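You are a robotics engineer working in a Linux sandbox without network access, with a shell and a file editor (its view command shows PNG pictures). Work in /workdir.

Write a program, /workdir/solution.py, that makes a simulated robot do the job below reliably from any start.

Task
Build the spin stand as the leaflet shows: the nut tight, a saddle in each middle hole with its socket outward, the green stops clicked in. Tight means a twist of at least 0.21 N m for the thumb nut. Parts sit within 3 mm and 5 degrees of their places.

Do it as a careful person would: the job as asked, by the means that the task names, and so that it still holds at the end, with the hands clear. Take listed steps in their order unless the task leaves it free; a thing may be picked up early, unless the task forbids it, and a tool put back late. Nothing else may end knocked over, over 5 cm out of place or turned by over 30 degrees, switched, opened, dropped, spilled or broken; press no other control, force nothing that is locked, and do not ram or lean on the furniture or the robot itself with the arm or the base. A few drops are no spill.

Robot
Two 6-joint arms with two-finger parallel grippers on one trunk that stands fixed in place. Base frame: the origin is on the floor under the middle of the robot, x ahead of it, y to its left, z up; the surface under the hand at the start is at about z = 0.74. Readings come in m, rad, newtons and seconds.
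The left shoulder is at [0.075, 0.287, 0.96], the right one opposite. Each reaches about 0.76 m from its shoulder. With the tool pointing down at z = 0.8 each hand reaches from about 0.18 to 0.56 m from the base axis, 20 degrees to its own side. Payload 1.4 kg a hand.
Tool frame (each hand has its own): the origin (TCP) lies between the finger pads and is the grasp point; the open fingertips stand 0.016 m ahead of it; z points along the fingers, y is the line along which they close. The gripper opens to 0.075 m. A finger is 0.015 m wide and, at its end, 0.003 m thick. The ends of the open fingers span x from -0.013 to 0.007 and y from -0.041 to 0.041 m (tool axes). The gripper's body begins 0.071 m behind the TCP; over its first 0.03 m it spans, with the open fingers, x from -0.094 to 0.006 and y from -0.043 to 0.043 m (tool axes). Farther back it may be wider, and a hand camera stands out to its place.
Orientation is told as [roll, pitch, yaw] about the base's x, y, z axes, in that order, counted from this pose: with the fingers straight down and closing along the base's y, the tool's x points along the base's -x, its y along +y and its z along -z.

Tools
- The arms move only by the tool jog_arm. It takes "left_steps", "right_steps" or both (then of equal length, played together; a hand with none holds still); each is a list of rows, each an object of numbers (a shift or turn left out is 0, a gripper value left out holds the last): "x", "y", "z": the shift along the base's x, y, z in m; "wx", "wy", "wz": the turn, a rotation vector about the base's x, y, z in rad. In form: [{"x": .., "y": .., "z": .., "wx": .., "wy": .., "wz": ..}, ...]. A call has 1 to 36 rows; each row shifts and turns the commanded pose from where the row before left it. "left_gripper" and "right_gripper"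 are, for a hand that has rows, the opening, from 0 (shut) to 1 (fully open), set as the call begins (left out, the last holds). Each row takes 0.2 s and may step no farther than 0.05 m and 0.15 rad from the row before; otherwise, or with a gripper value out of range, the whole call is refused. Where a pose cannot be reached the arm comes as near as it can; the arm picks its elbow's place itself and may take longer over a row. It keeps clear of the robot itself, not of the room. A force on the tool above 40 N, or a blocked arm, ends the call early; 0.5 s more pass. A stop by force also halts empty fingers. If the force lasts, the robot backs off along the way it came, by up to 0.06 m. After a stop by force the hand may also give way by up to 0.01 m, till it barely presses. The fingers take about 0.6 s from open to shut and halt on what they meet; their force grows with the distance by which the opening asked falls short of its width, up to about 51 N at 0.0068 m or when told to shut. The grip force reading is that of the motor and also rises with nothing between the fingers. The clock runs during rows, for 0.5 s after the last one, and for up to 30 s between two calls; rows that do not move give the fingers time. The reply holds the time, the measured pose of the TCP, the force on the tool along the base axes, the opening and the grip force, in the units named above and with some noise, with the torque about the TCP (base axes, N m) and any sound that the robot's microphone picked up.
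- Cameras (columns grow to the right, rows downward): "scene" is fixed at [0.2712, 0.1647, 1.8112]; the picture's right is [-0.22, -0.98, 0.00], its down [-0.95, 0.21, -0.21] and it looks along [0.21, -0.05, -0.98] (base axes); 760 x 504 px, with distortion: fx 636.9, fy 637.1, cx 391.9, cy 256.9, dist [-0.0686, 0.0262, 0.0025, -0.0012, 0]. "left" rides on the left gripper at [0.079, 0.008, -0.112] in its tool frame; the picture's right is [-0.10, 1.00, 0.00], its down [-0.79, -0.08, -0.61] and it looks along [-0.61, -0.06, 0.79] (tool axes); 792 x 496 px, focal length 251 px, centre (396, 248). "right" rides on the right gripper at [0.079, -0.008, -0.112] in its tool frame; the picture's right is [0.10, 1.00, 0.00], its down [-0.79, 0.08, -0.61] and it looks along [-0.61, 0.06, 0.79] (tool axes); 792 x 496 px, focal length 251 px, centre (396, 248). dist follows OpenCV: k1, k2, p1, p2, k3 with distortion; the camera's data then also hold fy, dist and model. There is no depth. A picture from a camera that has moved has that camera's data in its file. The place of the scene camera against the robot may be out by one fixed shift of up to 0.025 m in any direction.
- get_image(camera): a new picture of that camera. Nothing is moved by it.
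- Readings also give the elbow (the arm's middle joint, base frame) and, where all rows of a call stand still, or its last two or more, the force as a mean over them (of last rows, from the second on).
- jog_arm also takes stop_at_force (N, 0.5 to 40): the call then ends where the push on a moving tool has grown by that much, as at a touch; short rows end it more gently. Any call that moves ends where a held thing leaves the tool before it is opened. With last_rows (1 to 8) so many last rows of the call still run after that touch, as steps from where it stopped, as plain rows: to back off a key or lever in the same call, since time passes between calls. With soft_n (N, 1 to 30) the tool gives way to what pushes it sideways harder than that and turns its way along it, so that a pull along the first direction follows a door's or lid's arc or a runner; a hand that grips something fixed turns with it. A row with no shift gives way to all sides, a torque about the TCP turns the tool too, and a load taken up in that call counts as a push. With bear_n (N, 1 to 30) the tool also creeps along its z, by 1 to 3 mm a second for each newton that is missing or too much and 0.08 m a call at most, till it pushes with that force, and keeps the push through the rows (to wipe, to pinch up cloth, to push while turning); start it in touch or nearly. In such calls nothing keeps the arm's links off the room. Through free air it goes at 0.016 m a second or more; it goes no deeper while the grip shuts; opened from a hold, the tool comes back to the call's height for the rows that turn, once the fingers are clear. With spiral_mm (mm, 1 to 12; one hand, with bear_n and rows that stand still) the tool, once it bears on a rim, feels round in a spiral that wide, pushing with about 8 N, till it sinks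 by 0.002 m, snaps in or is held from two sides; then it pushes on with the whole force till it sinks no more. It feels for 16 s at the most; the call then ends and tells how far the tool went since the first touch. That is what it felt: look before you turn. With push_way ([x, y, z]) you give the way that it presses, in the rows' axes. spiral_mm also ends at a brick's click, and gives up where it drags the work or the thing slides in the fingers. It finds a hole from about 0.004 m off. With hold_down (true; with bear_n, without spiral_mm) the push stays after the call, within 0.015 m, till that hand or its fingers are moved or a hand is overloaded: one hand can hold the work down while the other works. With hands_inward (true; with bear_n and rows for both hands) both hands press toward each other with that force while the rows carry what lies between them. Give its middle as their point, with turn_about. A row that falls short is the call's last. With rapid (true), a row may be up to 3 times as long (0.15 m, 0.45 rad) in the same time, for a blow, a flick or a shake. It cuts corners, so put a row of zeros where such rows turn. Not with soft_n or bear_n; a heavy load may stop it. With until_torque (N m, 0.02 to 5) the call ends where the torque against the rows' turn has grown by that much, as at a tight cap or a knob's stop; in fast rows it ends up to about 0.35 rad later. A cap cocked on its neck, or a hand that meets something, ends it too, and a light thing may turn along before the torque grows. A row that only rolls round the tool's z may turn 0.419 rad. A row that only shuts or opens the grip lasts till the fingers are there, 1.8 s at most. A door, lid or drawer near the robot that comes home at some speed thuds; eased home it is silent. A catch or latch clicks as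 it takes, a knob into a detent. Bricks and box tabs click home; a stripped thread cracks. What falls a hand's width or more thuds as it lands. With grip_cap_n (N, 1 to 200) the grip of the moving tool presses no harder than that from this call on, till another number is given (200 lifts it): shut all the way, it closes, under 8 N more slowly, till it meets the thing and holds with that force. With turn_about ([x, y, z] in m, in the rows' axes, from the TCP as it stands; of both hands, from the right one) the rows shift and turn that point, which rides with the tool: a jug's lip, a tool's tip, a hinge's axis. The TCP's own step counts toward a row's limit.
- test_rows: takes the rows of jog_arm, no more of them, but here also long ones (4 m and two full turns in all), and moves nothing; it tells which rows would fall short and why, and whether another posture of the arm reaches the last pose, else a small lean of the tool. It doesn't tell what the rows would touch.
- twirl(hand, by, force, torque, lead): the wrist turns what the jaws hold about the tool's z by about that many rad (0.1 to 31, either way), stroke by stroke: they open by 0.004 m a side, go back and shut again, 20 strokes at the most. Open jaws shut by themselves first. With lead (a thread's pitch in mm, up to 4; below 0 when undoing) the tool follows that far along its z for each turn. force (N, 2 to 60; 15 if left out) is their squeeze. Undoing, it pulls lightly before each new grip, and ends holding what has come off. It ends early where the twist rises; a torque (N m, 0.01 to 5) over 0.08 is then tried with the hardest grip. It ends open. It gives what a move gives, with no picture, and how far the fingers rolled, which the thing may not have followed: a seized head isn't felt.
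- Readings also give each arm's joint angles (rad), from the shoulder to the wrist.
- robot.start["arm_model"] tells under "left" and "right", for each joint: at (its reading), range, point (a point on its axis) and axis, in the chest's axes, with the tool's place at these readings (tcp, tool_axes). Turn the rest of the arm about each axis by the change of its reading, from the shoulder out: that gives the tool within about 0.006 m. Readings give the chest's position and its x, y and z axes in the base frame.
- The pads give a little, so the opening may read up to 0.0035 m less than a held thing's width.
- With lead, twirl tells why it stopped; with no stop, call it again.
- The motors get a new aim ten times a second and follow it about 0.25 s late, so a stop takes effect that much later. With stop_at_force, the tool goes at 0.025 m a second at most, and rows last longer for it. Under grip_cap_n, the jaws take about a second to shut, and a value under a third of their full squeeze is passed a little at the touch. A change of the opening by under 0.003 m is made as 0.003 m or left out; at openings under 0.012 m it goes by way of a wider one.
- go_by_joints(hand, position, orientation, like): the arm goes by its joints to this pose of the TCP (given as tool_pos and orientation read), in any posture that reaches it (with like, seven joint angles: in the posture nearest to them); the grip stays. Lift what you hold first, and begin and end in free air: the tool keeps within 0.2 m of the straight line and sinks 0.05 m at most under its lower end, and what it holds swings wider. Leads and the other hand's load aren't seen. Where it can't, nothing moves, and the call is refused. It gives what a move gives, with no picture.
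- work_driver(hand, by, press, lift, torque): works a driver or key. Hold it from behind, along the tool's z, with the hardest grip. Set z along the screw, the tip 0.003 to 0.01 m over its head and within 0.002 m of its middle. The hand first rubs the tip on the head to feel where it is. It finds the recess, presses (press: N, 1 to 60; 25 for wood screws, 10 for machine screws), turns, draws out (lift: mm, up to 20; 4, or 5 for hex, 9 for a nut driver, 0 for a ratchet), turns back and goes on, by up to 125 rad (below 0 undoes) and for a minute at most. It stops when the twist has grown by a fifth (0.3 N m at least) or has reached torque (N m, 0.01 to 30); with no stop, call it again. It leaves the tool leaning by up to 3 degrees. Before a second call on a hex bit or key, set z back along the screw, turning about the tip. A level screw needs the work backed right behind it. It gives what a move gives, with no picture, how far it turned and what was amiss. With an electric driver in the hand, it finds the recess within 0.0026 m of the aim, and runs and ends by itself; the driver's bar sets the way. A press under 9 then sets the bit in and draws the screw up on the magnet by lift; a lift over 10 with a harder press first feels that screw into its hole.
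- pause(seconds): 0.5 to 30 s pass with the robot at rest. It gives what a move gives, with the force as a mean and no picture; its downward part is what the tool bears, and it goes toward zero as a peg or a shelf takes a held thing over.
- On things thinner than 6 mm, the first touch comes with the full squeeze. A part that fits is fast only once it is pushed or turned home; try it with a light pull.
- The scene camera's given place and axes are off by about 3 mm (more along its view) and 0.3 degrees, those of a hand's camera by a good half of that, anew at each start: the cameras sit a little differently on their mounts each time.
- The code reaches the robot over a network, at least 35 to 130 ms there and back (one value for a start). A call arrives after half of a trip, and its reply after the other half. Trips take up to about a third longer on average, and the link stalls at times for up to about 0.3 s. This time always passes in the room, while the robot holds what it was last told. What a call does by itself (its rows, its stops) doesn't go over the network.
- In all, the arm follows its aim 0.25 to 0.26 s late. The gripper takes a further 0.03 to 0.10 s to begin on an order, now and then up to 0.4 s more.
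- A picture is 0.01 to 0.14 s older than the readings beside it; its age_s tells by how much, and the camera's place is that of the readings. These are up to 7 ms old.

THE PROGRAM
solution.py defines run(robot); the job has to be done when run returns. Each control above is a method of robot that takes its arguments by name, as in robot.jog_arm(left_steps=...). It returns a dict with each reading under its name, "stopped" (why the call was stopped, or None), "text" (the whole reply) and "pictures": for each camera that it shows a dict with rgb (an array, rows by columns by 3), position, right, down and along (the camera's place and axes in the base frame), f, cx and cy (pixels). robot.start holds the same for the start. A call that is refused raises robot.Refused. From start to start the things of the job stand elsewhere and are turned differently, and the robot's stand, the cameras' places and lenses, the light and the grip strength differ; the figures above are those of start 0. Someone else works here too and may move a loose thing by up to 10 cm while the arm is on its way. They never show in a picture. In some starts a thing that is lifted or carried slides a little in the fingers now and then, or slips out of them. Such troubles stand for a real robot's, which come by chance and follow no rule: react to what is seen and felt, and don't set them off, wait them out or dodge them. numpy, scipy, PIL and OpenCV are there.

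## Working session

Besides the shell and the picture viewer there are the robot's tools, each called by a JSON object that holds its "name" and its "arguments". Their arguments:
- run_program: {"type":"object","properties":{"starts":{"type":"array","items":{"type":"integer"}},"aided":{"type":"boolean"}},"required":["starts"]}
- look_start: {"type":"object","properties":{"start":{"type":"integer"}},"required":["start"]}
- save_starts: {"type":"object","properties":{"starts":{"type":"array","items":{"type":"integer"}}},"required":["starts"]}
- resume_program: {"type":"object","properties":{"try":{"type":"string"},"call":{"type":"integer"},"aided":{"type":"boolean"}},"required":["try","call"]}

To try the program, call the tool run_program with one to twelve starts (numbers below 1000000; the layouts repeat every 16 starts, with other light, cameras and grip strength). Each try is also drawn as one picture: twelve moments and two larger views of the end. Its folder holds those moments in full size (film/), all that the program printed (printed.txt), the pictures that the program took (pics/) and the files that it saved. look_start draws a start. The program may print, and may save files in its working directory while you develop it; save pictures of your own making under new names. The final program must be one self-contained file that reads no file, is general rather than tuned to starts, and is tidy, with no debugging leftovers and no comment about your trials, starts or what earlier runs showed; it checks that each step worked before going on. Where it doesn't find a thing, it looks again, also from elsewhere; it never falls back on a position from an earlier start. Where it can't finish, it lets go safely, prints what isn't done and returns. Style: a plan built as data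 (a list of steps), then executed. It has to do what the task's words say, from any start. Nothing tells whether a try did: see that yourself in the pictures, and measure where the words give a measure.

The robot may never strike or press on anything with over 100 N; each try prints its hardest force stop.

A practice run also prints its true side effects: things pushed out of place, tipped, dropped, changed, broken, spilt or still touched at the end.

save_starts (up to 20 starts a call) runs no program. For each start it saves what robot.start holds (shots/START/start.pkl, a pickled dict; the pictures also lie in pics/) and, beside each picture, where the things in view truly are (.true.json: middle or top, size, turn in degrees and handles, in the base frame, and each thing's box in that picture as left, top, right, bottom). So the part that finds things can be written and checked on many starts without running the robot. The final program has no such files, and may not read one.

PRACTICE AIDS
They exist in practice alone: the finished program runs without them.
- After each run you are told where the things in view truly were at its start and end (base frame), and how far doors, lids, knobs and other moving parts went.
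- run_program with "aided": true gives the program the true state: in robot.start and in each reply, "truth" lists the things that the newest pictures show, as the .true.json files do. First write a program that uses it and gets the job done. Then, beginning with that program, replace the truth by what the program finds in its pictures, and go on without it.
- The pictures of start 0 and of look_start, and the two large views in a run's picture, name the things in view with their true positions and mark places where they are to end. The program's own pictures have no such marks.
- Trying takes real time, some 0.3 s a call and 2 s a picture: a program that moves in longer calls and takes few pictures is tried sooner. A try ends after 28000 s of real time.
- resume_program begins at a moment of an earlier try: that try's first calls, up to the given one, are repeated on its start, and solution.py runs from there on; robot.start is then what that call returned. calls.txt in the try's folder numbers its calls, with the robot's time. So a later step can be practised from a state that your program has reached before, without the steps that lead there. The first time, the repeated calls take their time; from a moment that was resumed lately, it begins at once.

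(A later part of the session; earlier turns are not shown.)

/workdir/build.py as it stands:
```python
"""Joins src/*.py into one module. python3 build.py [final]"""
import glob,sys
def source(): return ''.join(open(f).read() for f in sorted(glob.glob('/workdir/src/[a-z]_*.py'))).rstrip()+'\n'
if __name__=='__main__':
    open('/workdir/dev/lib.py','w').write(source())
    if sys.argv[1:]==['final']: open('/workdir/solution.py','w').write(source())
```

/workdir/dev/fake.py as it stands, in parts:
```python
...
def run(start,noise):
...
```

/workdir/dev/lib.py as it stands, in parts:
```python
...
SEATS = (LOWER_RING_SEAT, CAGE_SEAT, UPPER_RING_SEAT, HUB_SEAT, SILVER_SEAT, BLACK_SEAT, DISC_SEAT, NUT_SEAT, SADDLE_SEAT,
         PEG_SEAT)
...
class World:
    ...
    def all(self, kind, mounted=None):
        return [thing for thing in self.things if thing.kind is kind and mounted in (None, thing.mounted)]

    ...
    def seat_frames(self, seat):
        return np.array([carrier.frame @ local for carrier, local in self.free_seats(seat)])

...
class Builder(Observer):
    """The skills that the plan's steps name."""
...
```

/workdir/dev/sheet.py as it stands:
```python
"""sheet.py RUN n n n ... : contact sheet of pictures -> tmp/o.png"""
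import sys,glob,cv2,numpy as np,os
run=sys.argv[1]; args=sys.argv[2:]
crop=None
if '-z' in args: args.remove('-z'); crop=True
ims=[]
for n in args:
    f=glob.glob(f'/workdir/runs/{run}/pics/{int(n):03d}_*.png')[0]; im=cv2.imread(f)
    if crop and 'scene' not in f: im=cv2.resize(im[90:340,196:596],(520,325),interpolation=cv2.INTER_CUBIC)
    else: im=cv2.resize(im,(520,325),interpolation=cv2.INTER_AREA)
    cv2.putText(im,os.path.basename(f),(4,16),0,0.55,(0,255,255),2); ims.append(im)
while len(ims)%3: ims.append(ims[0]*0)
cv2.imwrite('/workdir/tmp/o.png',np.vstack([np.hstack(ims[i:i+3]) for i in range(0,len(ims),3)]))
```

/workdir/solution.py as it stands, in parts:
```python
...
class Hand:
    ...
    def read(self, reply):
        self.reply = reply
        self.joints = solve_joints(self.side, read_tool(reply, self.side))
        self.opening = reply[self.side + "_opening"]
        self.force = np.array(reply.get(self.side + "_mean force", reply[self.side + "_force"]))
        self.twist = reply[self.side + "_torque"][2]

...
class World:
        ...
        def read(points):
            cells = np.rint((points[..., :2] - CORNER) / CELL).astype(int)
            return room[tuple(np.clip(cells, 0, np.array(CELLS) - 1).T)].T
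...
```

```bash
cd /workdir; diff src_041/g_search.py src/g_search.py; diff src_041/j_eyes.py src/j_eyes.py | head -120
```

```text
41c41
<     """Poses at which patches of the kind's colour and footprint lie, with their scores."""
---
>     """Poses at which patches of the kind's colour and footprint lie, with their scores, the best first."""
54c54
<             for peak in peaks]
---
>             for peak in peaks[np.argsort(-best[tuple(peaks.T)])]]
70c70
<     return spread((shift, shift, slack[0]), (*slack[1:], 0 if kind.round else spin),
---
>     return spread((shift, shift, slack[0]), (*slack[1:], 0 if kind.round and not kind.is_upset(frame) else spin),
134a135,157
> def height_of(kind, frame):
>     """How far a thing's lowest point is above the table."""
>     return carry(frame, kind.shape.corners)[:, 2].min() - TABLE
> 
> 
> def rested(kind, frame, others):
>     """A pose on the table, raised onto the jig's tray or rack if that lies under the thing's middle."""
>     column = np.r_[carry(frame, kind.shape.middle)[:2], TABLE] + np.outer(np.arange(0.5, 12) * MM, Z)
>     rise = sum((shape.distance(where, column) < 0).sum() for shape, where in others if shape is JIG.shape)
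>     return shifted(frame, rise * MM * Z)
> 
> 
> def stray_frames(before, after, kind, others, table):
>     """Poses of a round thing, flat or on its edge, where two scene views differ and no known thing is in sight."""
>     change = np.log((after.rgb + 20.0) / (before.rgb + 20.0))
>     change = cv2.GaussianBlur(length(change - np.median(change, (0, 1))), (0, 0), 3)
>     peaks = np.argwhere((change >= cv2.dilate(change, np.ones((21, 21), np.uint8))) & (change > 2 * np.median(change)))
>     spots = after.on_level(peaks[np.argsort(-change[tuple(peaks.T)]), ::-1], TABLE + 10 * MM)
>     spots = shifted(pose(spots[(table.distance(spots) < 20 * MM) & ~hidden_by(others, after.place, spots)][:30]), -10 * MM * Z)
>     turns = [np.eye(4)] + [flat_pose((0, 0, 0), yaw) @ kind.tipped(tip) for tip in kind.tips for yaw in steps_of(30, 180)]
>     return [rested(kind, spot @ lying, others) for spot in spots for lying in turns]
> 
> 
147c170
<     hints are poses to be tried besides those that the colours suggest; upset allows for things that have fallen over.
---
>     hints are poses to be tried besides those that the colours suggest; upset allows for things that have been dropped.
149,153c172,179
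<     poses = kind.poses + tuple(map(kind.tipped, kind.tips)) * upset
<     guesses = [(score, frame) for lying in poses for score, frame in likely_frames(views, kind, lying)
<                if not overlap(kind, frame, others) and (table is None or table.distance(frame[:3, 3]) < 20 * MM)]
<     guesses = sorted(guesses, key=lambda guess: -guess[0])[:(count + 2) * len(poses)]
<     guesses = [guess for guess in guesses if guess[0] > 0.3 * guesses[0][0]]
---
>     guesses = []
>     for lying in kind.poses + tuple(map(kind.tipped, kind.tips)) * upset:
>         may_rest = upset and kind not in ARMS and height_of(kind, shifted(lying, TABLE * Z)) < MM
>         likely = ((score, rested(kind, frame, others) if may_rest else frame)
>                   for score, frame in likely_frames(views, kind, lying))
>         guesses += itertools.islice(((score, frame) for score, frame in likely if not overlap(kind, frame, others)
>                                      and (table is None or table.distance(frame[:3, 3]) < 20 * MM)), count + 2)
>     guesses = [guess for guess in guesses if guess[0] > 0.3 * max(score for score, _ in guesses)]
158c184,186
<         slack = (4 * MM, 0.06, 0.06) if aloft else kind.slack if kind is LEAFLET or frame[2, 3] > TABLE + 2 * MM else NO_SLACK
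---
>         slack = kind.slack if kind is LEAFLET or frame[2, 3] > TABLE + 2 * MM else NO_SLACK
>         if aloft:
>             slack = (4 * MM, 0.06, 0.06) if frame[2, 2] > 0.99 else (3 * MM, 0.2, 0.2)
30c30
<         self.world, self.map, self.scene_pose = World(self.hands), None, None
---
>         self.world, self.map, self.first_scene = World(self.hands), None, None
86c86
<             views[0].pose = self.scene_pose
---
>             views[0].pose = self.first_scene.pose
101c101
<         self.scene_pose = views[0].pose
---
>         self.first_scene = views[0]
109c109
<         """Finds the leaflet and the parts that aren't mounted anew: by their colours, where they were, or where they belong."""
---
>         """Finds the leaflet and the parts that aren't mounted anew."""
113d112
<         posts = [world.all(JIG)[0].frame @ pose(np.r_[post, 0] * MM) @ ON_TRAY[0] for post in POSTS]
115,116c114
<             before = [thing for thing in old if thing.kind is kind]
<             missing, seat = kind.count - len(world.all(kind)), world.next_seat()
---
>             before, seat = [thing for thing in old if thing.kind is kind], world.next_seat()
118,120c116
<             hints = [thing.frame for thing in before] + posts * (kind.poses is ON_TRAY)
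<             hints += list(shifted(world.seat_frames(seat)[::len(seat.poses) // 5 + 1], 3 * MM * Z)) if due else []
<             for fit in search(views, kind, missing, world.shapes(), hints, world.table, self.surveys > 1) if missing else ():
---
>             for fit in self.seek(views, kind, [thing.frame for thing in before], seat if due else None):
130a127,142
>     def seek(self, views, kind, hints, seat):
>         """Fits of a kind's missing things: by their colour, where they were, on their posts, or at the seat that is due."""
>         world, others = self.world, self.world.shapes()
>         missing = kind.count - len(world.all(kind))
>         if kind.poses is ON_TRAY:
>             hints += [world.all(JIG)[0].frame @ pose(np.r_[post, 0] * MM) @ ON_TRAY[0] for post in POSTS]
>         if seat:
>             frames = world.seat_frames(seat)[::len(seat.poses) // 5 + 1]
>             cocked = shifted(frames, (seat.travel - 3 * MM) * Z) @ pose(axes=turn(0.4 * X))
>             hints += list(shifted(frames, 3 * MM * Z)) + list(cocked) * kind.round
>         fits = search(views, kind, missing, others, hints, world.table, self.surveys > 1) if missing else []
>         if seat and kind.round and not fits:
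>             strays = stray_frames(self.first_scene, views[0], kind, others, world.table)
>             fits = search(views, kind, 1, others, strays, world.table)
>         return fits
> 
170,172c182,187
<         """Updates a loose thing from a view. One that isn't near its place is forgotten."""
<         others = self.in_front(hand, view, thing)
<         fit = fit_lying([view], thing.kind, thing.frame, others, shift, 0.06, 1.08)
---
>         """Where a loose thing is in a view. Its pose is updated; one that isn't near its place is forgotten.
> 
>         A view that doesn't match the map may be off in height, and isn't trusted to tell that a thing is gone.
>         """
>         others, slack = self.in_front(hand, view, thing), NO_SLACK if view.hits else (2.5 * MM, *NO_SLACK[1:])
>         fit = fit_lying([view], thing.kind, thing.frame, others, shift, 0.06, 1.08, slack)
174c189,190
<             fit = better(fit, fit_lying([view], thing.kind, thing.frame, others, 3 * shift, 0.15, 1.08, thing.kind.slack))
---
>             slack = np.maximum(slack, thing.kind.slack)
>             fit = better(fit, fit_lying([view], thing.kind, thing.frame, others, 3 * shift, 0.15, 1.08, slack))
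176,177c192,195
<             thing.frame = lengthwise([view], thing.kind, fit.frame, others)
<         elif fit.points >= (12 if hand.opening > 5 * MM else 30) and fit.quality < POOR_FIT:
---
>             frame = lengthwise([view], thing.kind, fit.frame, others)
>             thing.frame = frame if view.hits else shifted(frame, (thing.frame - frame)[2, 3] * Z)
>             return frame
>         if view.hits and fit.points >= (12 if hand.opening > 5 * MM else 30) and fit.quality < POOR_FIT:
189c207,210
<         """Where the load is in a view. If it has slid or swung in the fingers, its grip is updated."""
---
>         """Where the load is in a view. If it has slid or swung in the fingers, its grip is updated.
> 
>         A round one that has swung past the line of sight looks much as before, so after a setback all swings are tried.
>         """
192c213
<             if best.quality < unless:
---
>             if best.quality < unless or (swing and hand.setbacks and hand.load.kind.round):
194c215,217
<                 best = better(best, self.fit_held(hand, view, held, held_doubt(view.tool, held, shift, spin)))
---
>                 wider = self.fit_held(hand, view, held, held_doubt(view.tool, held, shift, spin))
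>                 if best.quality < unless or wider.quality * wider.points > 1.27 * best.quality * best.points:
>                     best = better(best, wider)
```

```bash
cd /workdir/dev; cp ../solution.py /tmp/oldlib.py; cat > /tmp/oldreplay.py <<'EOF'
import sys; sys.path.insert(0,'/tmp'); import oldlib; sys.modules['lib']=oldlib
exec(open('/workdir/dev/replay.py').read())
EOF
timeout 100 python3 /tmp/oldreplay.py 041_start104 27 > /dev/null 2>&1; grep "search green" ../runs/041_start104r/trace.txt; grep -n "^PEG" -A8 ../src/f_parts.py; python3 sheet.py 041_start104 18 19 20 21 22 23 2>&1 | tail -2; ls ../runs/041_start104/pics | head -32
```

```text
  25  search green stop 4 green stop@[ 338 -284    8] q0.81 green stop@[ 377 -390    8] q0.76 green stop@[ 685 -152    8] q0.71
172:PEG = Kind("green stop", "green", Shape([lathe("green", (7.9, 8.2), (7.9, 29.3), sides=20),
173-                                         lathe("steel", (2.2, 0), (3.55, 1.4), (3.55, 8.2), sides=16)]), 4,
174-           (pose((-18.75 * MM, 0, 7.9 * MM), turn(Y * np.pi / 2)),), steps_of(15, 180),
175-           pose((0, 0, 37.5 * MM), turn(X * np.pi)))
176-PARTS = (HUB, SILVER_ARM, BLACK_ARM, SADDLE, PEG, DISC, RING, CAGE, NUT)
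177-
178-
179-@dataclass(eq=False)
180-class Thing:
      ~~~~~~~~~~~~~~~~~~~~~~~~~~~~~~~~~~~~~~~~~~~~~~~~~~~~~~~~~^^^
IndexError: list index out of range
000_left.json
000_left.png
000_right.json
000_right.png
000_scene.json
000_scene.png
004_scene.json
004_scene.png
006_left.json
006_left.png
009_left.json
009_left.png
011_left.json
011_left.png
013_left.json
013_left.png
016_left.json
016_left.png
020_right.json
020_right.png
022_right.json
022_right.png
024_right.json
024_right.png
027_right.json
027_right.png
029_right.json
029_right.png
034_right.json
034_right.png
036_right.json
036_right.png
```

```bash
cd /workdir/dev; cat > /tmp/t_plug.py <<'EOF'
import sys; sys.path.insert(0,'/workdir/dev'); sys.argv=sys.argv[:1]
import fake, lib, plansim
from fake import *
w0=plansim.world
def world(start):
    W=w0(start)
    for seat in plansim.SEATS[:-2]:
        t=W.all(seat.kind,False)[0]; t.frame=W.seat_frames(seat)[0]; t.mounted=True; t.fast=True
    return W
fake.world=world
calls=[]
p0=Builder.plug_in
def plug(s,*a):
    r=p0(s,*a); calls.append(r); return r
Builder.plug_in=plug
ph=Builder.press_home
def press(s,*a):
    calls.append('press'); return ph(s,*a)
Builder.press_home=press
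fake.run(int(os.environ['S']),True); print(calls)
EOF
S=2 timeout 150 python3 /tmp/t_plug.py > /tmp/a.txt 2>&1 & S=12 timeout 150 python3 /tmp/t_plug.py > /tmp/b.txt 2>&1; wait; cat /tmp/a.txt /tmp/b.txt
```

```text
2 calls 283 rows 1735 cpu 44 ^^^^^^^ |   File "/workdir/dev/lib.py", line 2227, in refit_lying |     fit = fit_lying([view], thing.kind, thing.frame, others, shift, 0.06, 1.08, slack) |   File "/workdir/dev/lib.py", line 1187, in fit_lying |     worths = [fit.quality * np.sqrt(fit.points) * (1 - 0.35 * (kind is PEG and pin_on_top(views, fit.frame, others))) |                                                                                ~~~~~~~~~~^^^^^^^^^^^^^^^^^^^^^^^^^^ |   File "/workdir/dev/lib.py", line 1149, in pin_on_top |     pixel = view.pixels(top) |             ^^^^^^^^^^^ | AttributeError: 'V' object has no attribute 'pixels' |  | Trouble with the green stops: 'V' object has no attribute 'pixels' | ^^^^^^^ |   File "/workdir/dev/lib.py", line 2227, in refit_lying |     fit = fit_lying([view], thing.kind, thing.frame, others, shift, 0.06, 1.08, slack) |   File "/workdir/dev/lib.py", line 1187, in fit_lyi
[]
12 calls 272 rows 1598 cpu 20 ^^^^^^^ |   File "/workdir/dev/lib.py", line 2227, in refit_lying |     fit = fit_lying([view], thing.kind, thing.frame, others, shift, 0.06, 1.08, slack) |   File "/workdir/dev/lib.py", line 1187, in fit_lying |     worths = [fit.quality * np.sqrt(fit.points) * (1 - 0.35 * (kind is PEG and pin_on_top(views, fit.frame, others))) |                                                                                ~~~~~~~~~~^^^^^^^^^^^^^^^^^^^^^^^^^^ |   File "/workdir/dev/lib.py", line 1149, in pin_on_top |     pixel = view.pixels(top) |             ^^^^^^^^^^^ | AttributeError: 'V' object has no attribute 'pixels' |  |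 Trouble with the green stops: 'V' object has no attribute 'pixels' | ^^^^^^^ |   File "/workdir/dev/lib.py", line 2227, in refit_lying |     fit = fit_lying([view], thing.kind, thing.frame, others, shift, 0.06, 1.08, slack) |   File "/workdir/dev/lib.py", line 1187, in fit_lyi
[]
```

```bash
cd /workdir/dev; sed -i 's/^calls=\[\]/calls=[]; lib.pin_on_top=lambda *a:0/' /tmp/t_plug.py; S=2 timeout 150 python3 /tmp/t_plug.py > /tmp/a.txt 2>&1 & S=12 timeout 150 python3 /tmp/t_plug.py > /tmp/b.txt 2>&1; wait; cat /tmp/a.txt /tmp/b.txt
```

```text
2 calls 157 rows 942 cpu 6 The spin stand is built. | 
[np.False_, True, np.True_, 'press']
12 calls 128 rows 818 cpu 2 The spin stand is built. | 
[True, np.False_, True]
```

```bash
cd /workdir; python3 build.py final; cp -r src src_042; awk 'length>130{print FILENAME": "FNR": "length}' solution.py; python3 -m pyflakes solution.py 2>&1 | head; python3 -c "import solution; print('ok')"; grep -n "open(\|pickle\|truth\|print(" solution.py; sed -n 1,30p solution.py; wc -l solution.py
```

```text
python3.13: No module named pyflakes
ok
2692:            print("The spin stand is built.")
2695:            print(f"Trouble with {name}: {trouble}")
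2699:    print("Not done:", ", ".join(step[0] for step in plan[reached:]))
"""Builds the spin stand of the leaflet with two soft arms and their hand cameras.

The arms' readings are some degrees off, so every hand picture is placed on a map of the
table's speckles. Parts are found by fitting models of their edges, also while they are held.
"""
import collections
import contextlib
import copy
import itertools
from dataclasses import dataclass, replace

import cv2
import numpy as np
from scipy.spatial import ConvexHull, cKDTree
from scipy.spatial.transform import Rotation

MM = 0.001
DEG = np.pi / 180
TABLE = 0.74
X, Y, Z = np.eye(3)


class Trouble(Exception):
    """A step did not work."""


class Surprise(Trouble):
    """A thing is in sight, but doesn't lie as a plan took it to."""


2699 solution.py
```

{"name": "run_program", "arguments": {"starts": [112,115,117,118,119,121,122,123,124,125]}}

```text
start 112: the program ran to its end; ended at 1469 s after 790 calls; force stops 0; side effects: none; picture: runs/043_start112/film.png
truly, at the start (base frame, m): bearing ring middle [0.483, -0.065, 0.76], turned -90.0 degrees; ball cage middle [0.553, -0.065, 0.761], turned -90.0 degrees; bearing ring middle [0.483, -0.135, 0.76], turned -90.0 degrees; red hub middle [0.494, 0.33, 0.778], turned 166.0 degrees; silver arm middle [0.649, 0.304, 0.755], turned 96.0 degrees; black arm middle [0.628, -0.108, 0.757], turned -90.0 degrees; clamp disc middle [0.553, -0.135, 0.76], turned -90.0 degrees; yellow saddle middle [0.328, -0.048, 0.749], turned 163.0 degrees; yellow saddle middle [0.336, 0.277, 0.749], turned 12.0 degrees; yellow saddle middle [0.372, 0.18, 0.749], turned 16.0 degrees; yellow saddle middle [0.44, 0.465, 0.749], turned 5.0 degrees; thumb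 nut middle [0.365, -0.165, 0.746], turned 49.0 degrees; green stop peg middle [0.581, 0.179, 0.748], turned 82.0 degrees; green stop peg middle [0.4, -0.078, 0.748], turned 47.0 degrees; green stop peg middle [0.446, -0.287, 0.748], turned 71.0 degrees; green stop peg middle [0.531, -0.278, 0.748], turned 154.0 degrees
truly, at the end (base frame, m): red hub middle [0.458, 0.06, 0.822], turned 115.0 degrees; silver arm middle [0.458, 0.06, 0.839], turned -63.0 degrees; black arm middle [0.457, 0.06, 0.839], turned 27.0 degrees; clamp disc middle [0.458, 0.06, 0.846], turned -133.0 degrees; yellow saddle middle [0.413, 0.149, 0.844], turned 117.0 degrees; yellow saddle middle [0.546, 0.105, 0.844], turned 27.0 degrees; yellow saddle middle [0.504, -0.03, 0.844], turned -63.0 degrees; yellow saddle middle [0.368, 0.015, 0.844], turned -153.0 degrees; thumb nut middle [0.458, 0.06, 0.854], turned 70.0 degrees; green stop peg middle [0.557, 0.111, 0.861], turned 7.0 degrees; green stop peg middle [0.407, 0.16, 0.861], turned -142.0 degrees; green stop peg middle [0.357, 0.009, 0.861], turned -124.0 degrees; green stop peg middle [0.51, -0.042, 0.861], turned 48.0 degrees
Trouble with the green stops: the green stop is not where it was
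Trouble with the last look: a part is not in its place
The spin stand is built.

start 115: the program ran to its end; ended at 1528 s after 808 calls; force stops 0; side effects: none; picture: runs/043_start115/film.png
truly, at the start (base frame, m): bearing ring middle [0.483, -0.065, 0.76], turned -90.0 degrees; ball cage middle [0.553, -0.065, 0.761], turned -90.0 degrees; bearing ring middle [0.483, -0.135, 0.76], turned -90.0 degrees; red hub middle [0.555, 0.433, 0.778], turned 168.0 degrees; silver arm middle [0.625, 0.256, 0.757], turned 93.0 degrees; black arm middle [0.501, -0.264, 0.745], turned -11.0 degrees; clamp disc middle [0.553, -0.135, 0.76], turned -90.0 degrees; yellow saddle middle [0.454, 0.244, 0.749], turned 66.0 degrees; yellow saddle middle [0.379, 0.29, 0.749], turned 35.0 degrees; yellow saddle middle [0.404, 0.181, 0.749], turned -179.0 degrees; yellow saddle middle [0.402, 0.395, 0.749], turned 9.0 degrees; thumb nut middle [0.445, -0.143, 0.746], turned 33.0 degrees; green stop peg middle [0.413, -0.08, 0.748], turned 164.0 degrees; green stop peg middle [0.302, 0.06, 0.748], turned 70.0 degrees; green stop peg middle [0.349, -0.187, 0.748], turned 96.0 degrees; green stop peg middle [0.286, -0.056, 0.748], turned 61.0 degrees
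truly, at the end (base frame, m): bearing ring middle [0.458, 0.06, 0.772], turned -72.0 degrees; ball cage middle [0.458, 0.06, 0.777], turned -74.0 degrees; bearing ring middle [0.458, 0.06, 0.782], turned 0.0 degrees; red hub middle [0.458, 0.06, 0.822], turned 179.0 degrees; silver arm middle [0.459, 0.06, 0.839], turned -179.0 degrees; black arm middle [0.459, 0.061, 0.839], turned 89.0 degrees; clamp disc middle [0.459, 0.06, 0.846], turned -177.0 degrees; yellow saddle middle [0.46, 0.16, 0.844], turned 91.0 degrees; yellow saddle middle [0.458, -0.039, 0.844], turned -90.0 degrees; yellow saddle middle [0.559, 0.062, 0.844], turned 1.0 degrees; yellow saddle middle [0.36, 0.059, 0.844], turned 180.0 degrees; thumb nut middle [0.458, 0.06, 0.854], turned 159.0 degrees; green stop peg middle [0.46, 0.173, 0.861], turned 144.0 degrees; green stop peg middle [0.347, 0.059, 0.861], turned -87.0 degrees; green stop peg middle [0.572, 0.063, 0.861], turned 156.0 degrees; green stop peg middle [0.458, -0.052, 0.861], turned -43.0 degrees
Trouble with the clamp disc: the clamp disc can't be set down as it is held
Trouble with tightening the thumb nut: the right arm fell short: out of reach
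The spin stand is built.

start 117: the program ran to its end; ended at 1480 s after 807 calls; force stops 0; side effects: none; picture: runs/043_start117/film.png
truly, at the start (base frame, m): bearing ring middle [0.533, -0.015, 0.76], turned -90.0 degrees; ball cage middle [0.601, -0.013, 0.761], turned -86.0 degrees; bearing ring middle [0.533, -0.085, 0.76], turned -90.0 degrees; red hub middle [0.382, 0.311, 0.778], turned -5.0 degrees; silver arm middle [0.678, 0.278, 0.757], turned -90.0 degrees; black arm middle [0.711, -0.069, 0.745], turned -91.0 degrees; clamp disc middle [0.603, -0.085, 0.76], turned -90.0 degrees; yellow saddle middle [0.481, 0.238, 0.749], turned -9.0 degrees; yellow saddle middle [0.575, 0.374, 0.749], turned 24.0 degrees; yellow saddle middle [0.593, 0.225, 0.749], turned 153.0 degrees; yellow saddle middle [0.534, 0.467, 0.749], turned -106.0 degrees; thumb nut middle [0.378, -0.019, 0.746], turned 64.0 degrees; green stop peg middle [0.444, -0.04, 0.748], turned 127.0 degrees; green stop peg middle [0.43, -0.244, 0.748], turned 61.0 degrees; green stop peg middle [0.554, -0.215, 0.748], turned 151.0 degrees; green stop peg middle [0.395, -0.077, 0.748], turned -6.0 degrees
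truly, at the end (base frame, m): bearing ring middle [0.508, 0.11, 0.772], turned 158.0 degrees; ball cage middle [0.509, 0.11, 0.777], turned -72.0 degrees; bearing ring middle [0.509, 0.11, 0.782], turned -154.0 degrees; red hub middle [0.508, 0.11, 0.822], turned 147.0 degrees; silver arm middle [0.508, 0.11, 0.839], turned 58.0 degrees; black arm middle [0.508, 0.111, 0.839], turned 149.0 degrees; clamp disc middle [0.508, 0.11, 0.846], turned 81.0 degrees; yellow saddle middle [0.593, 0.059, 0.844], turned -32.0 degrees; yellow saddle middle [0.422, 0.162, 0.844], turned 149.0 degrees; yellow saddle middle [0.456, 0.025, 0.844], turned -122.0 degrees; yellow saddle middle [0.56, 0.195, 0.844], turned 58.0 degrees; thumb nut middle [0.508, 0.11, 0.854], turned -172.0 degrees; green stop peg middle [0.411, 0.169, 0.861], turned -148.0 degrees; green stop peg middle [0.567, 0.206, 0.861], turned 88.0 degrees; green stop peg middle [0.449, 0.014, 0.861], turned 171.0 degrees; green stop peg middle [0.604, 0.052, 0.861], turned 48.0 degrees
The spin stand is built.

start 118: the program ran to its end; ended at 1612 s after 875 calls; force stops 0; side effects: none; picture: runs/043_start118/film.png
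truly, at the start (base frame, m): bearing ring middle [0.483, -0.015, 0.76], turned -90.0 degrees; ball cage middle [0.553, -0.015, 0.761], turned -90.0 degrees; bearing ring middle [0.483, -0.085, 0.76], turned -90.0 degrees; red hub middle [0.33, 0.291, 0.778], turned 169.0 degrees; silver arm middle [0.628, 0.278, 0.757], turned -90.0 degrees; black arm middle [0.628, -0.058, 0.757], turned -90.0 degrees; clamp disc middle [0.553, -0.085, 0.76], turned -90.0 degrees; yellow saddle middle [0.315, 0.119, 0.749], turned 172.0 degrees; yellow saddle middle [0.471, 0.28, 0.749], turned 96.0 degrees; yellow saddle middle [0.494, 0.356, 0.749], turned 178.0 degrees; yellow saddle middle [0.519, 0.439, 0.749], turned 26.0 degrees; thumb nut middle [0.358, -0.032, 0.746], turned 116.0 degrees; green stop peg middle [0.412, -0.043, 0.748], turned 167.0 degrees; green stop peg middle [0.526, -0.221, 0.748], turned -59.0 degrees; green stop peg middle [0.342, -0.228, 0.748], turned -177.0 degrees; green stop peg middle [0.674, -0.003, 0.748], turned 5.0 degrees
truly, at the end (base frame, m): bearing ring middle [0.458, 0.11, 0.772], turned 136.0 degrees; ball cage middle [0.458, 0.11, 0.777], turned -48.0 degrees; bearing ring middle [0.458, 0.11, 0.782], turned -169.0 degrees; red hub middle [0.458, 0.11, 0.822], turned 87.0 degrees; silver arm middle [0.457, 0.11, 0.839], turned 177.0 degrees; black arm middle [0.458, 0.11, 0.839], turned -92.0 degrees; clamp disc middle [0.457, 0.11, 0.846], turned 117.0 degrees; yellow saddle middle [0.358, 0.116, 0.844], turned 177.0 degrees; yellow saddle middle [0.557, 0.105, 0.844], turned -4.0 degrees; yellow saddle middle [0.461, 0.21, 0.844], turned 89.0 degrees; yellow saddle middle [0.454, 0.011, 0.844], turned -93.0 degrees;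 thumb nut middle [0.458, 0.11, 0.854], turned 18.0 degrees; green stop peg middle [0.461, 0.223, 0.861], turned 23.0 degrees; green stop peg middle [0.345, 0.117, 0.861], turned 83.0 degrees; green stop peg middle [0.57, 0.104, 0.861], turned 82.0 degrees; green stop peg middle [0.454, -0.002, 0.861], turned -88.0 degrees
Trouble with the saddles: no saddle in sight
The spin stand is built.

start 119: the program ran to its end; ended at 1719 s after 941 calls; force stops 0; side effects: none; picture: runs/043_start119/film.png
truly, at the start (base frame, m): bearing ring middle [0.483, -0.065, 0.76], turned -90.0 degrees; ball cage middle [0.553, -0.065, 0.761], turned -90.0 degrees; bearing ring middle [0.483, -0.135, 0.76], turned -90.0 degrees; red hub middle [0.371, 0.29, 0.778], turned 175.0 degrees; silver arm middle [0.671, 0.259, 0.745], turned 95.0 degrees; black arm middle [0.628, -0.108, 0.757], turned -90.0 degrees; clamp disc middle [0.553, -0.135, 0.76], turned -90.0 degrees; yellow saddle middle [0.328, -0.046, 0.749], turned 91.0 degrees; yellow saddle middle [0.472, 0.313, 0.749], turned 172.0 degrees; yellow saddle middle [0.513, 0.251, 0.749], turned 163.0 degrees; yellow saddle middle [0.395, 0.433, 0.749], turned 22.0 degrees; thumb nut middle [0.405, -0.06, 0.746], turned 92.0 degrees; green stop peg middle [0.523, -0.256, 0.748], turned 156.0 degrees; green stop peg middle [0.381, -0.256, 0.748], turned -180.0 degrees; green stop peg middle [0.387, -0.145, 0.748], turned 29.0 degrees; green stop peg middle [0.581, 0.052, 0.748], turned -96.0 degrees
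truly, at the end (base frame, m): bearing ring middle [0.458, 0.06, 0.772], turned 9.0 degrees; ball cage middle [0.458, 0.06, 0.777], turned -72.0 degrees; bearing ring middle [0.458, 0.06, 0.782], turned -89.0 degrees; red hub middle [0.458, 0.06, 0.822], turned -90.0 degrees; silver arm middle [0.458, 0.06, 0.839], turned -179.0 degrees; black arm middle [0.457, 0.06, 0.839], turned -91.0 degrees; clamp disc middle [0.457, 0.06, 0.846], turned 178.0 degrees; yellow saddle middle [0.358, 0.058, 0.844], turned -177.0 degrees; yellow saddle middle [0.459, 0.159, 0.844], turned 90.0 degrees; yellow saddle middle [0.558, 0.062, 0.844], turned 1.0 degrees; yellow saddle middle [0.456, -0.04, 0.844], turned -91.0 degrees; thumb nut middle [0.458, 0.06, 0.854], turned -175.0 degrees; green stop peg middle [0.571, 0.062, 0.861], turned 107.0 degrees; green stop peg middle [0.345, 0.057, 0.861], turned 141.0 degrees; green stop peg middle [0.456, -0.053, 0.861], turned -87.0 degrees; green stop peg middle [0.459, 0.172, 0.861], turned 50.0 degrees
Trouble with the red hub: the left arm fell short: stopped in row 5 (left hand): the held thing left the tool; the commanded pose is now the measured one
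Trouble with the silver arm: a finger came down on something at the silver arm
The spin stand is built.

start 121: the program ran to its end; ended at 1976 s after 1036 calls; force stops 0; side effects: none; picture: runs/043_start121/film.png
truly, at the start (base frame, m): bearing ring middle [0.533, -0.015, 0.76], turned -90.0 degrees; ball cage middle [0.603, -0.015, 0.761], turned -90.0 degrees; bearing ring middle [0.533, -0.085, 0.76], turned -90.0 degrees; red hub middle [0.416, 0.368, 0.778], turned 131.0 degrees; silver arm middle [0.678, 0.278, 0.757], turned -90.0 degrees; black arm middle [0.677, -0.134, 0.756], turned -94.0 degrees; clamp disc middle [0.603, -0.085, 0.76], turned -90.0 degrees; yellow saddle middle [0.393, 0.151, 0.749], turned 4.0 degrees; yellow saddle middle [0.522, 0.411, 0.749], turned -146.0 degrees; yellow saddle middle [0.501, 0.289, 0.749], turned -155.0 degrees; yellow saddle middle [0.582, 0.292, 0.749], turned 20.0 degrees; thumb nut middle [0.333, -0.087, 0.746], turned -178.0 degrees; green stop peg middle [0.565, -0.243, 0.748], turned -64.0 degrees; green stop peg middle [0.38, 0.074, 0.748], turned -95.0 degrees; green stop peg middle [0.469, 0.003, 0.748], turned 138.0 degrees; green stop peg middle [0.396, -0.148, 0.748], turned -126.0 degrees
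truly, at the end (base frame, m): bearing ring middle [0.509, 0.11, 0.772], turned -59.0 degrees; ball cage middle [0.508, 0.11, 0.777], turned -93.0 degrees; bearing ring middle [0.508, 0.11, 0.782], turned 117.0 degrees; red hub middle [0.508, 0.11, 0.822], turned -127.0 degrees; silver arm middle [0.508, 0.11, 0.839], turned 143.0 degrees; black arm middle [0.509, 0.11, 0.839], turned -126.0 degrees; clamp disc middle [0.509, 0.11, 0.846], turned 87.0 degrees; yellow saddle middle [0.429, 0.17, 0.844], turned 143.0 degrees; yellow saddle middle [0.567, 0.192, 0.844], turned 54.0 degrees; yellow saddle middle [0.588, 0.051, 0.844], turned -37.0 degrees; yellow saddle middle [0.418, 0.169, 0.863], turned 89.0 degrees; thumb nut middle [0.508, 0.11, 0.854], turned 11.0 degrees; green stop peg middle [0.565, -0.243, 0.748], turned -64.0 degrees; green stop peg middle [0.418, 0.476, 0.748], turned 10.0 degrees; green stop peg middle [0.602, 0.473, 0.748], turned -50.0 degrees; green stop peg middle [0.396, -0.148, 0.748], turned -126.0 degrees
Trouble with the saddles: the saddle doesn't sit right
Trouble with the saddles: the fingers missed the saddle
Trouble with the saddles: the fingers missed the saddle
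Trouble with the saddles: the left arm fell short: stopped in row 24 (left hand): the held thing left the tool; the commanded pose is now the measured one
Trouble with the green stops: the green stop doesn't go into its place
Trouble with the saddles: no saddle in sight
Trouble with the saddles: no saddle in sight
Trouble with the saddles: no saddle in sight
Trouble with the saddles: no saddle in sight
Trouble with the saddles: no saddle in sight
Trouble with the saddles: no saddle in sight
Trouble with the saddles: no saddle in sight
Not done: the green stops, the last look

start 122: the program ran to its end; ended at 1356 s after 704 calls; force stops 0; side effects: none; picture: runs/043_start122/film.png
truly, at the start (base frame, m): bearing ring middle [0.483, -0.065, 0.76], turned -90.0 degrees; ball cage middle [0.553, -0.065, 0.761], turned -90.0 degrees; bearing ring middle [0.483, -0.135, 0.76], turned -90.0 degrees; red hub middle [0.318, 0.208, 0.778], turned -134.0 degrees; silver arm middle [0.659, 0.262, 0.753], turned -80.0 degrees; black arm middle [0.622, -0.248, 0.756], turned 85.0 degrees; clamp disc middle [0.553, -0.135, 0.76], turned -90.0 degrees; yellow saddle middle [0.508, 0.213, 0.749], turned -135.0 degrees; yellow saddle middle [0.421, 0.235, 0.749], turned 113.0 degrees; yellow saddle middle [0.555, 0.312, 0.749], turned 7.0 degrees; yellow saddle middle [0.557, 0.453, 0.749], turned 62.0 degrees; thumb nut middle [0.421, -0.061, 0.746], turned -175.0 degrees; green stop peg middle [0.403, -0.117, 0.748], turned -13.0 degrees; green stop peg middle [0.344, -0.213, 0.748], turned -60.0 degrees; green stop peg middle [0.422, -0.303, 0.748], turned -27.0 degrees; green stop peg middle [0.354, -0.084, 0.748], turned 36.0 degrees
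truly, at the end (base frame, m): bearing ring middle [0.459, 0.06, 0.772], turned 136.0 degrees; ball cage middle [0.459, 0.061, 0.777], turned -77.0 degrees; bearing ring middle [0.459, 0.06, 0.782], turned 151.0 degrees; red hub middle [0.458, 0.06, 0.822], turned 109.0 degrees; silver arm middle [0.458, 0.06, 0.839], turned -70.0 degrees; black arm middle [0.458, 0.06, 0.839], turned 19.0 degrees; clamp disc middle [0.458, 0.061, 0.846], turned -73.0 degrees; yellow saddle middle [0.551, 0.094, 0.844], turned 19.0 degrees; yellow saddle middle [0.424, 0.154, 0.844], turned 110.0 degrees; yellow saddle middle [0.493, -0.034, 0.844], turned -70.0 degrees; yellow saddle middle [0.363, 0.027, 0.844], turned -161.0 degrees; thumb nut middle [0.458, 0.06, 0.854], turned -143.0 degrees; green stop peg middle [0.351, 0.023, 0.861], turned 125.0 degrees; green stop peg middle [0.42, 0.166, 0.861], turned 178.0 degrees; green stop peg middle [0.497, -0.046, 0.861], turned -76.0 degrees; green stop peg middle [0.564, 0.098, 0.861], turned 136.0 degrees
The spin stand is built.

start 123: the program ran to its end; ended at 1426 s after 751 calls; force stops 0; side effects: none; picture: runs/043_start123/film.png
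truly, at the start (base frame, m): bearing ring middle [0.483, -0.165, 0.76], turned -90.0 degrees; ball cage middle [0.553, -0.165, 0.761], turned -90.0 degrees; bearing ring middle [0.483, -0.235, 0.76], turned -90.0 degrees; red hub middle [0.432, 0.327, 0.778], turned 113.0 degrees; silver arm middle [0.622, 0.156, 0.757], turned 95.0 degrees; black arm middle [0.628, -0.208, 0.757], turned -90.0 degrees; clamp disc middle [0.553, -0.235, 0.76], turned -90.0 degrees; yellow saddle middle [0.33, 0.071, 0.749], turned -88.0 degrees; yellow saddle middle [0.438, 0.232, 0.749], turned -50.0 degrees; yellow saddle middle [0.484, 0.108, 0.749], turned 61.0 degrees; yellow saddle middle [0.518, 0.242, 0.749], turned 13.0 degrees; thumb nut middle [0.423, 0.097, 0.746], turned -69.0 degrees; green stop peg middle [0.395, -0.221, 0.748], turned -10.0 degrees; green stop peg middle [0.399, -0.149, 0.748], turned -77.0 degrees; green stop peg middle [0.569, -0.095, 0.748], turned 105.0 degrees; green stop peg middle [0.485, -0.409, 0.748], turned 57.0 degrees
truly, at the end (base frame, m): bearing ring middle [0.458, -0.039, 0.782], turned 147.0 degrees; ball cage middle [0.459, -0.04, 0.777], turned -78.0 degrees; bearing ring middle [0.459, -0.04, 0.772], turned -63.0 degrees; red hub middle [0.458, -0.04, 0.822], turned 107.0 degrees; silver arm middle [0.458, -0.04, 0.839], turned 108.0 degrees; black arm middle [0.458, -0.04, 0.839], turned 15.0 degrees; clamp disc middle [0.459, -0.039, 0.846], turned -35.0 degrees; yellow saddle middle [0.362, -0.066, 0.844], turned -165.0 degrees; yellow saddle middle [0.427, 0.055, 0.844], turned 108.0 degrees; yellow saddle middle [0.49, -0.135, 0.844], turned -73.0 degrees; yellow saddle middle [0.554, -0.013, 0.844], turned 16.0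 degrees; thumb nut middle [0.458, -0.04, 0.854], turned -72.0 degrees; green stop peg middle [0.566, -0.009, 0.861], turned -46.0 degrees; green stop peg middle [0.35, -0.069, 0.861], turned -154.0 degrees; green stop peg middle [0.493, -0.148, 0.861], turned -97.0 degrees; green stop peg middle [0.423, 0.067, 0.861], turned -102.0 degrees
The spin stand is built.

start 124: the program ran to its end; ended at 2969 s after 1424 calls; force stops 0; side effects: none; picture: runs/043_start124/film.png
truly, at the start (base frame, m): bearing ring middle [0.533, -0.115, 0.76], turned -90.0 degrees; ball cage middle [0.603, -0.118, 0.761], turned -91.0 degrees; bearing ring middle [0.533, -0.185, 0.76], turned -90.0 degrees; red hub middle [0.478, 0.135, 0.778], turned 16.0 degrees; silver arm middle [0.678, 0.178, 0.757], turned -90.0 degrees; black arm middle [0.678, -0.158, 0.757], turned -90.0 degrees; clamp disc middle [0.603, -0.185, 0.76], turned -90.0 degrees; yellow saddle middle [0.36, 0.07, 0.749], turned -98.0 degrees; yellow saddle middle [0.489, 0.272, 0.749], turned 145.0 degrees; yellow saddle middle [0.59, 0.216, 0.749], turned 167.0 degrees; yellow saddle middle [0.494, 0.36, 0.749], turned 55.0 degrees; thumb nut middle [0.559, -0.41, 0.746], turned -132.0 degrees; green stop peg middle [0.37, -0.267, 0.748], turned -19.0 degrees; green stop peg middle [0.353, -0.016, 0.748], turned 142.0 degrees; green stop peg middle [0.499, -0.353, 0.748], turned 160.0 degrees; green stop peg middle [0.345, -0.106, 0.748], turned -89.0 degrees
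truly, at the end (base frame, m): red hub middle [0.509, 0.009, 0.822], turned 90.0 degrees; silver arm middle [0.509, 0.008, 0.842], turned 0.0 degrees; black arm middle [0.509, 0.008, 0.842], turned -89.0 degrees; yellow saddle middle [0.36, 0.07, 0.749], turned -98.0 degrees; yellow saddle middle [0.488, -0.476, 0.749], turned -160.0 degrees; yellow saddle middle [0.546, 0.357, 0.749], turned -160.0 degrees; yellow saddle middle [0.457, 0.266, 0.749], turned 60.0 degrees; thumb nut middle [0.509, 0.009, 0.854], turned 118.0 degrees; green stop peg middle [0.37, -0.267, 0.748], turned -19.0 degrees; green stop peg middle [0.427, 0.441, 0.748], turned -150.0 degrees; green stop peg middle [0.499, -0.353, 0.748], turned 160.0 degrees; green stop peg middle [0.345, -0.106, 0.748], turned -89.0 degrees
Trouble with tightening the thumb nut: the black arm is not where it was
Trouble with the saddles: the saddle doesn't go into its place
Trouble with the saddles: the saddle doesn't go into its place
Trouble with the saddles: the saddle doesn't sit right
Trouble with the saddles: the saddle doesn't sit right
Trouble with the saddles: the saddle doesn't go into its place
Trouble with the saddles: the saddle doesn't go into its place
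Trouble with the saddles: the saddle doesn't go into its place
Trouble with the saddles: the saddle doesn't go into its place
Trouble with the saddles: the saddle doesn't go into its place
Not done: the saddles, the green stops, the last look

start 125: the program ran to its end; ended at 2511 s after 1339 calls; force stops 0; side effects: none; picture: runs/043_start125/film.png
truly, at the start (base frame, m): bearing ring middle [0.483, 0.035, 0.76], turned -90.0 degrees; ball cage middle [0.553, 0.035, 0.761], turned -90.0 degrees; bearing ring middle [0.483, -0.035, 0.76], turned -90.0 degrees; red hub middle [0.313, 0.225, 0.778], turned 133.0 degrees; silver arm middle [0.68, 0.268, 0.745], turned -88.0 degrees; black arm middle [0.628, -0.008, 0.757], turned -90.0 degrees; clamp disc middle [0.553, -0.035, 0.76], turned -90.0 degrees; yellow saddle middle [0.41, 0.356, 0.749], turned -75.0 degrees; yellow saddle middle [0.35, 0.436, 0.749], turned 106.0 degrees; yellow saddle middle [0.579, 0.236, 0.749], turned 176.0 degrees; yellow saddle middle [0.525, 0.523, 0.749], turned -3.0 degrees; thumb nut middle [0.295, 0.071, 0.746], turned 97.0 degrees; green stop peg middle [0.344, 0.045, 0.748], turned -43.0 degrees; green stop peg middle [0.564, 0.087, 0.748], turned -179.0 degrees; green stop peg middle [0.687, 0.007, 0.748], turned 113.0 degrees; green stop peg middle [0.408, -0.175, 0.748], turned 134.0 degrees
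truly, at the end (base frame, m): red hub middle [0.458, 0.159, 0.822], turned 5.0 degrees; silver arm middle [0.458, 0.159, 0.839], turned -83.0 degrees; black arm middle [0.458, 0.159, 0.839], turned -175.0 degrees; clamp disc middle [0.459, 0.159, 0.846], turned -174.0 degrees; yellow saddle middle [0.47, 0.06, 0.844], turned -84.0 degrees; yellow saddle middle [0.359, 0.15, 0.844], turned -175.0 degrees; yellow saddle middle [0.558, 0.169, 0.844], turned 5.0 degrees; yellow saddle middle [0.447, 0.258, 0.844], turned 97.0 degrees; thumb nut middle [0.458, 0.159, 0.854], turned -39.0 degrees; green stop peg middle [0.346, 0.149, 0.861], turned -102.0 degrees; green stop peg middle [0.471, 0.048, 0.861], turned -33.0 degrees; green stop peg middle [0.445, 0.271, 0.861], turned -47.0 degrees; green stop peg middle [0.571, 0.17, 0.861], turned -100.0 degrees
Trouble with the lower bearing ring: the bearing ring can't be set down as it is held
Trouble with the silver arm: the silver arm lies out of reach
Trouble with the green stops: a finger came down on something at the green stop
Trouble with the green stops: the green stop doesn't sit right
Trouble with the green stops: the green stop can't be set down as it is held
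Trouble with the green stops: the green stop can't be set down as it is held
Trouble with the green stops: the green stop can't be set down as it is held
The spin stand is built.
```

```bash
cd /workdir; ls runs/043_start124/film runs/043_start124 | head -40; grep -c . runs/043_start124/calls.txt; ls runs/043_start124/pics | grep scene.png | tr '\n' ' '; ls runs/043_start121/pics | grep scene.png | tr '\n' ' '
```

```text
runs/043_start124:
calls.txt
film
film.png
pics
printed.txt
solution.py

runs/043_start124/film:
00_0s.png
01_105s.png
02_180s.png
03_356s.png
04_691s.png
05_1058s.png
06_1248s.png
07_1627s.png
08_1998s.png
09_2492s.png
10_2635s.png
11_2969s.png
1424
000_scene.png 004_scene.png 1040_scene.png 1154_scene.png 1272_scene.png 1375_scene.png 587_scene.png 702_scene.png 817_scene.png 870_scene.png 930_scene.png 000_scene.png 004_scene.png 1001_scene.png 1024_scene.png 1047_scene.png 1070_scene.png 583_scene.png 658_scene.png 700_scene.png 756_scene.png 932_scene.png 955_scene.png 978_scene.png 
```

View /workdir/runs/043_start124/film.png

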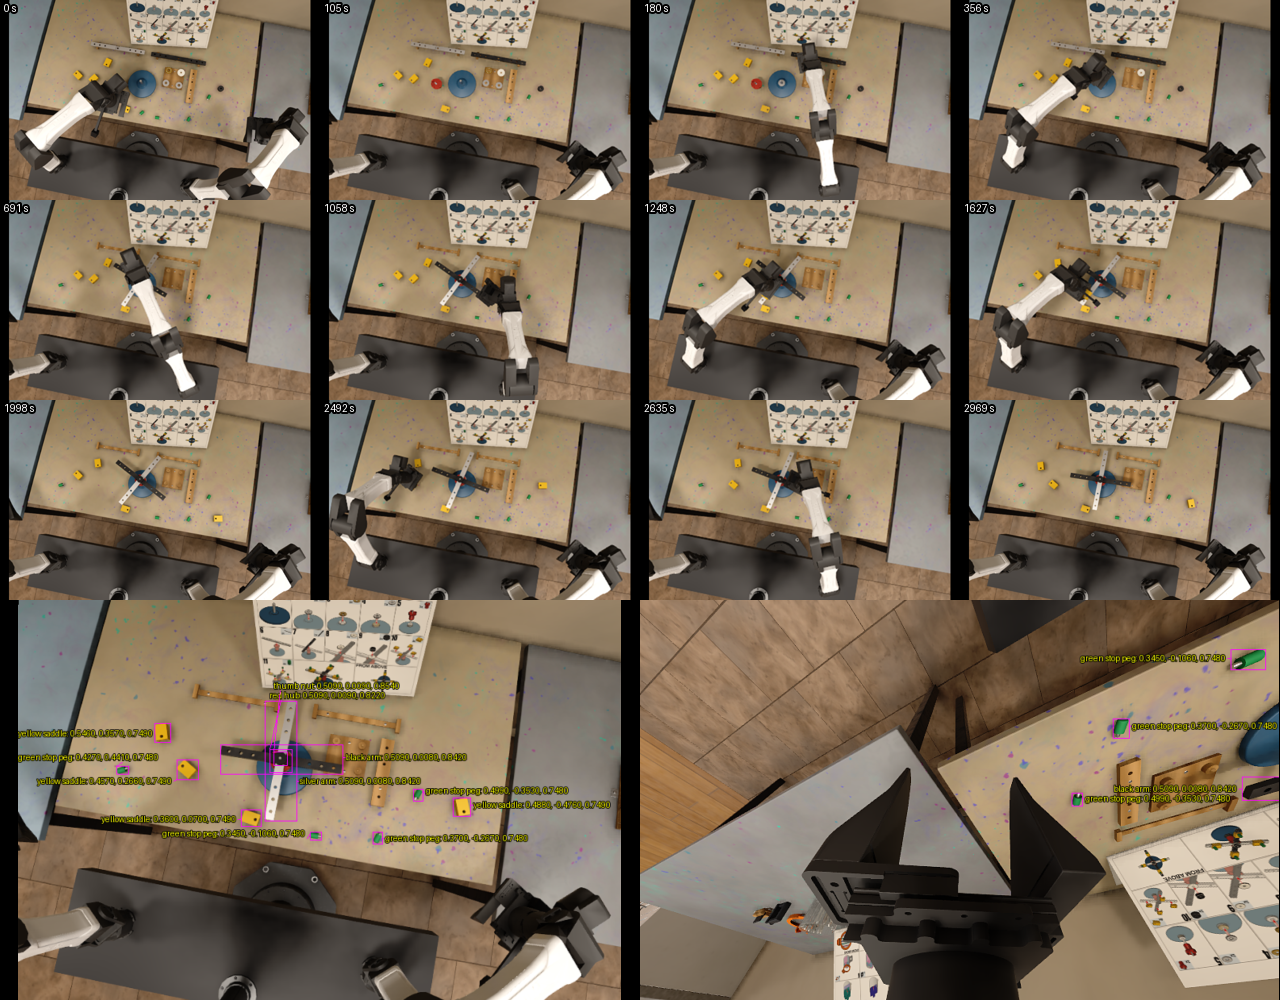

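{"name": "save_starts", "arguments": {"starts": [121,124]}}

```text
shots/121: start.pkl, pics/000_scene.true.json, pics/000_right.true.json, pics/000_left.true.json
shots/124: start.pkl, pics/000_scene.true.json, pics/000_right.true.json, pics/000_left.true.json
```

```bash
cd /workdir; cmp solution.py runs/043_start124/solution.py && echo "solution.py is the tested file"; python3 - <<'EOF'
import cv2,glob,os,numpy as np
def pics(r,a,b):
    return [f for f in sorted(glob.glob(f'runs/{r}/pics/*.png'),key=lambda p:int(os.path.basename(p).split('_')[0])) if a<=int(os.path.basename(f).split('_')[0])<=b and 'scene' not in f]
def sheet(fs,name):
    ims=[]
    for f in fs:
        im=cv2.resize(cv2.imread(f),(660,413)); cv2.putText(im,f.split('/')[1][4:]+' '+os.path.basename(f),(5,20),0,0.6,(0,0,255),2); ims.append(im)
    while len(ims)%3: ims.append(np.zeros_like(ims[0]))
    cv2.imwrite(name,np.vstack([np.hstack(ims[i:i+3]) for i in range(0,len(ims),3)]))
a=pics('043_start124',1376,1400); b=pics('043_start121',1071,1095)
sheet([a[i] for i in (0,3,4,5,8,9)]+[b[i] for i in (0,4,9)],'tmp/fail.png')
EOF
```

```text
solution.py is the tested file
```

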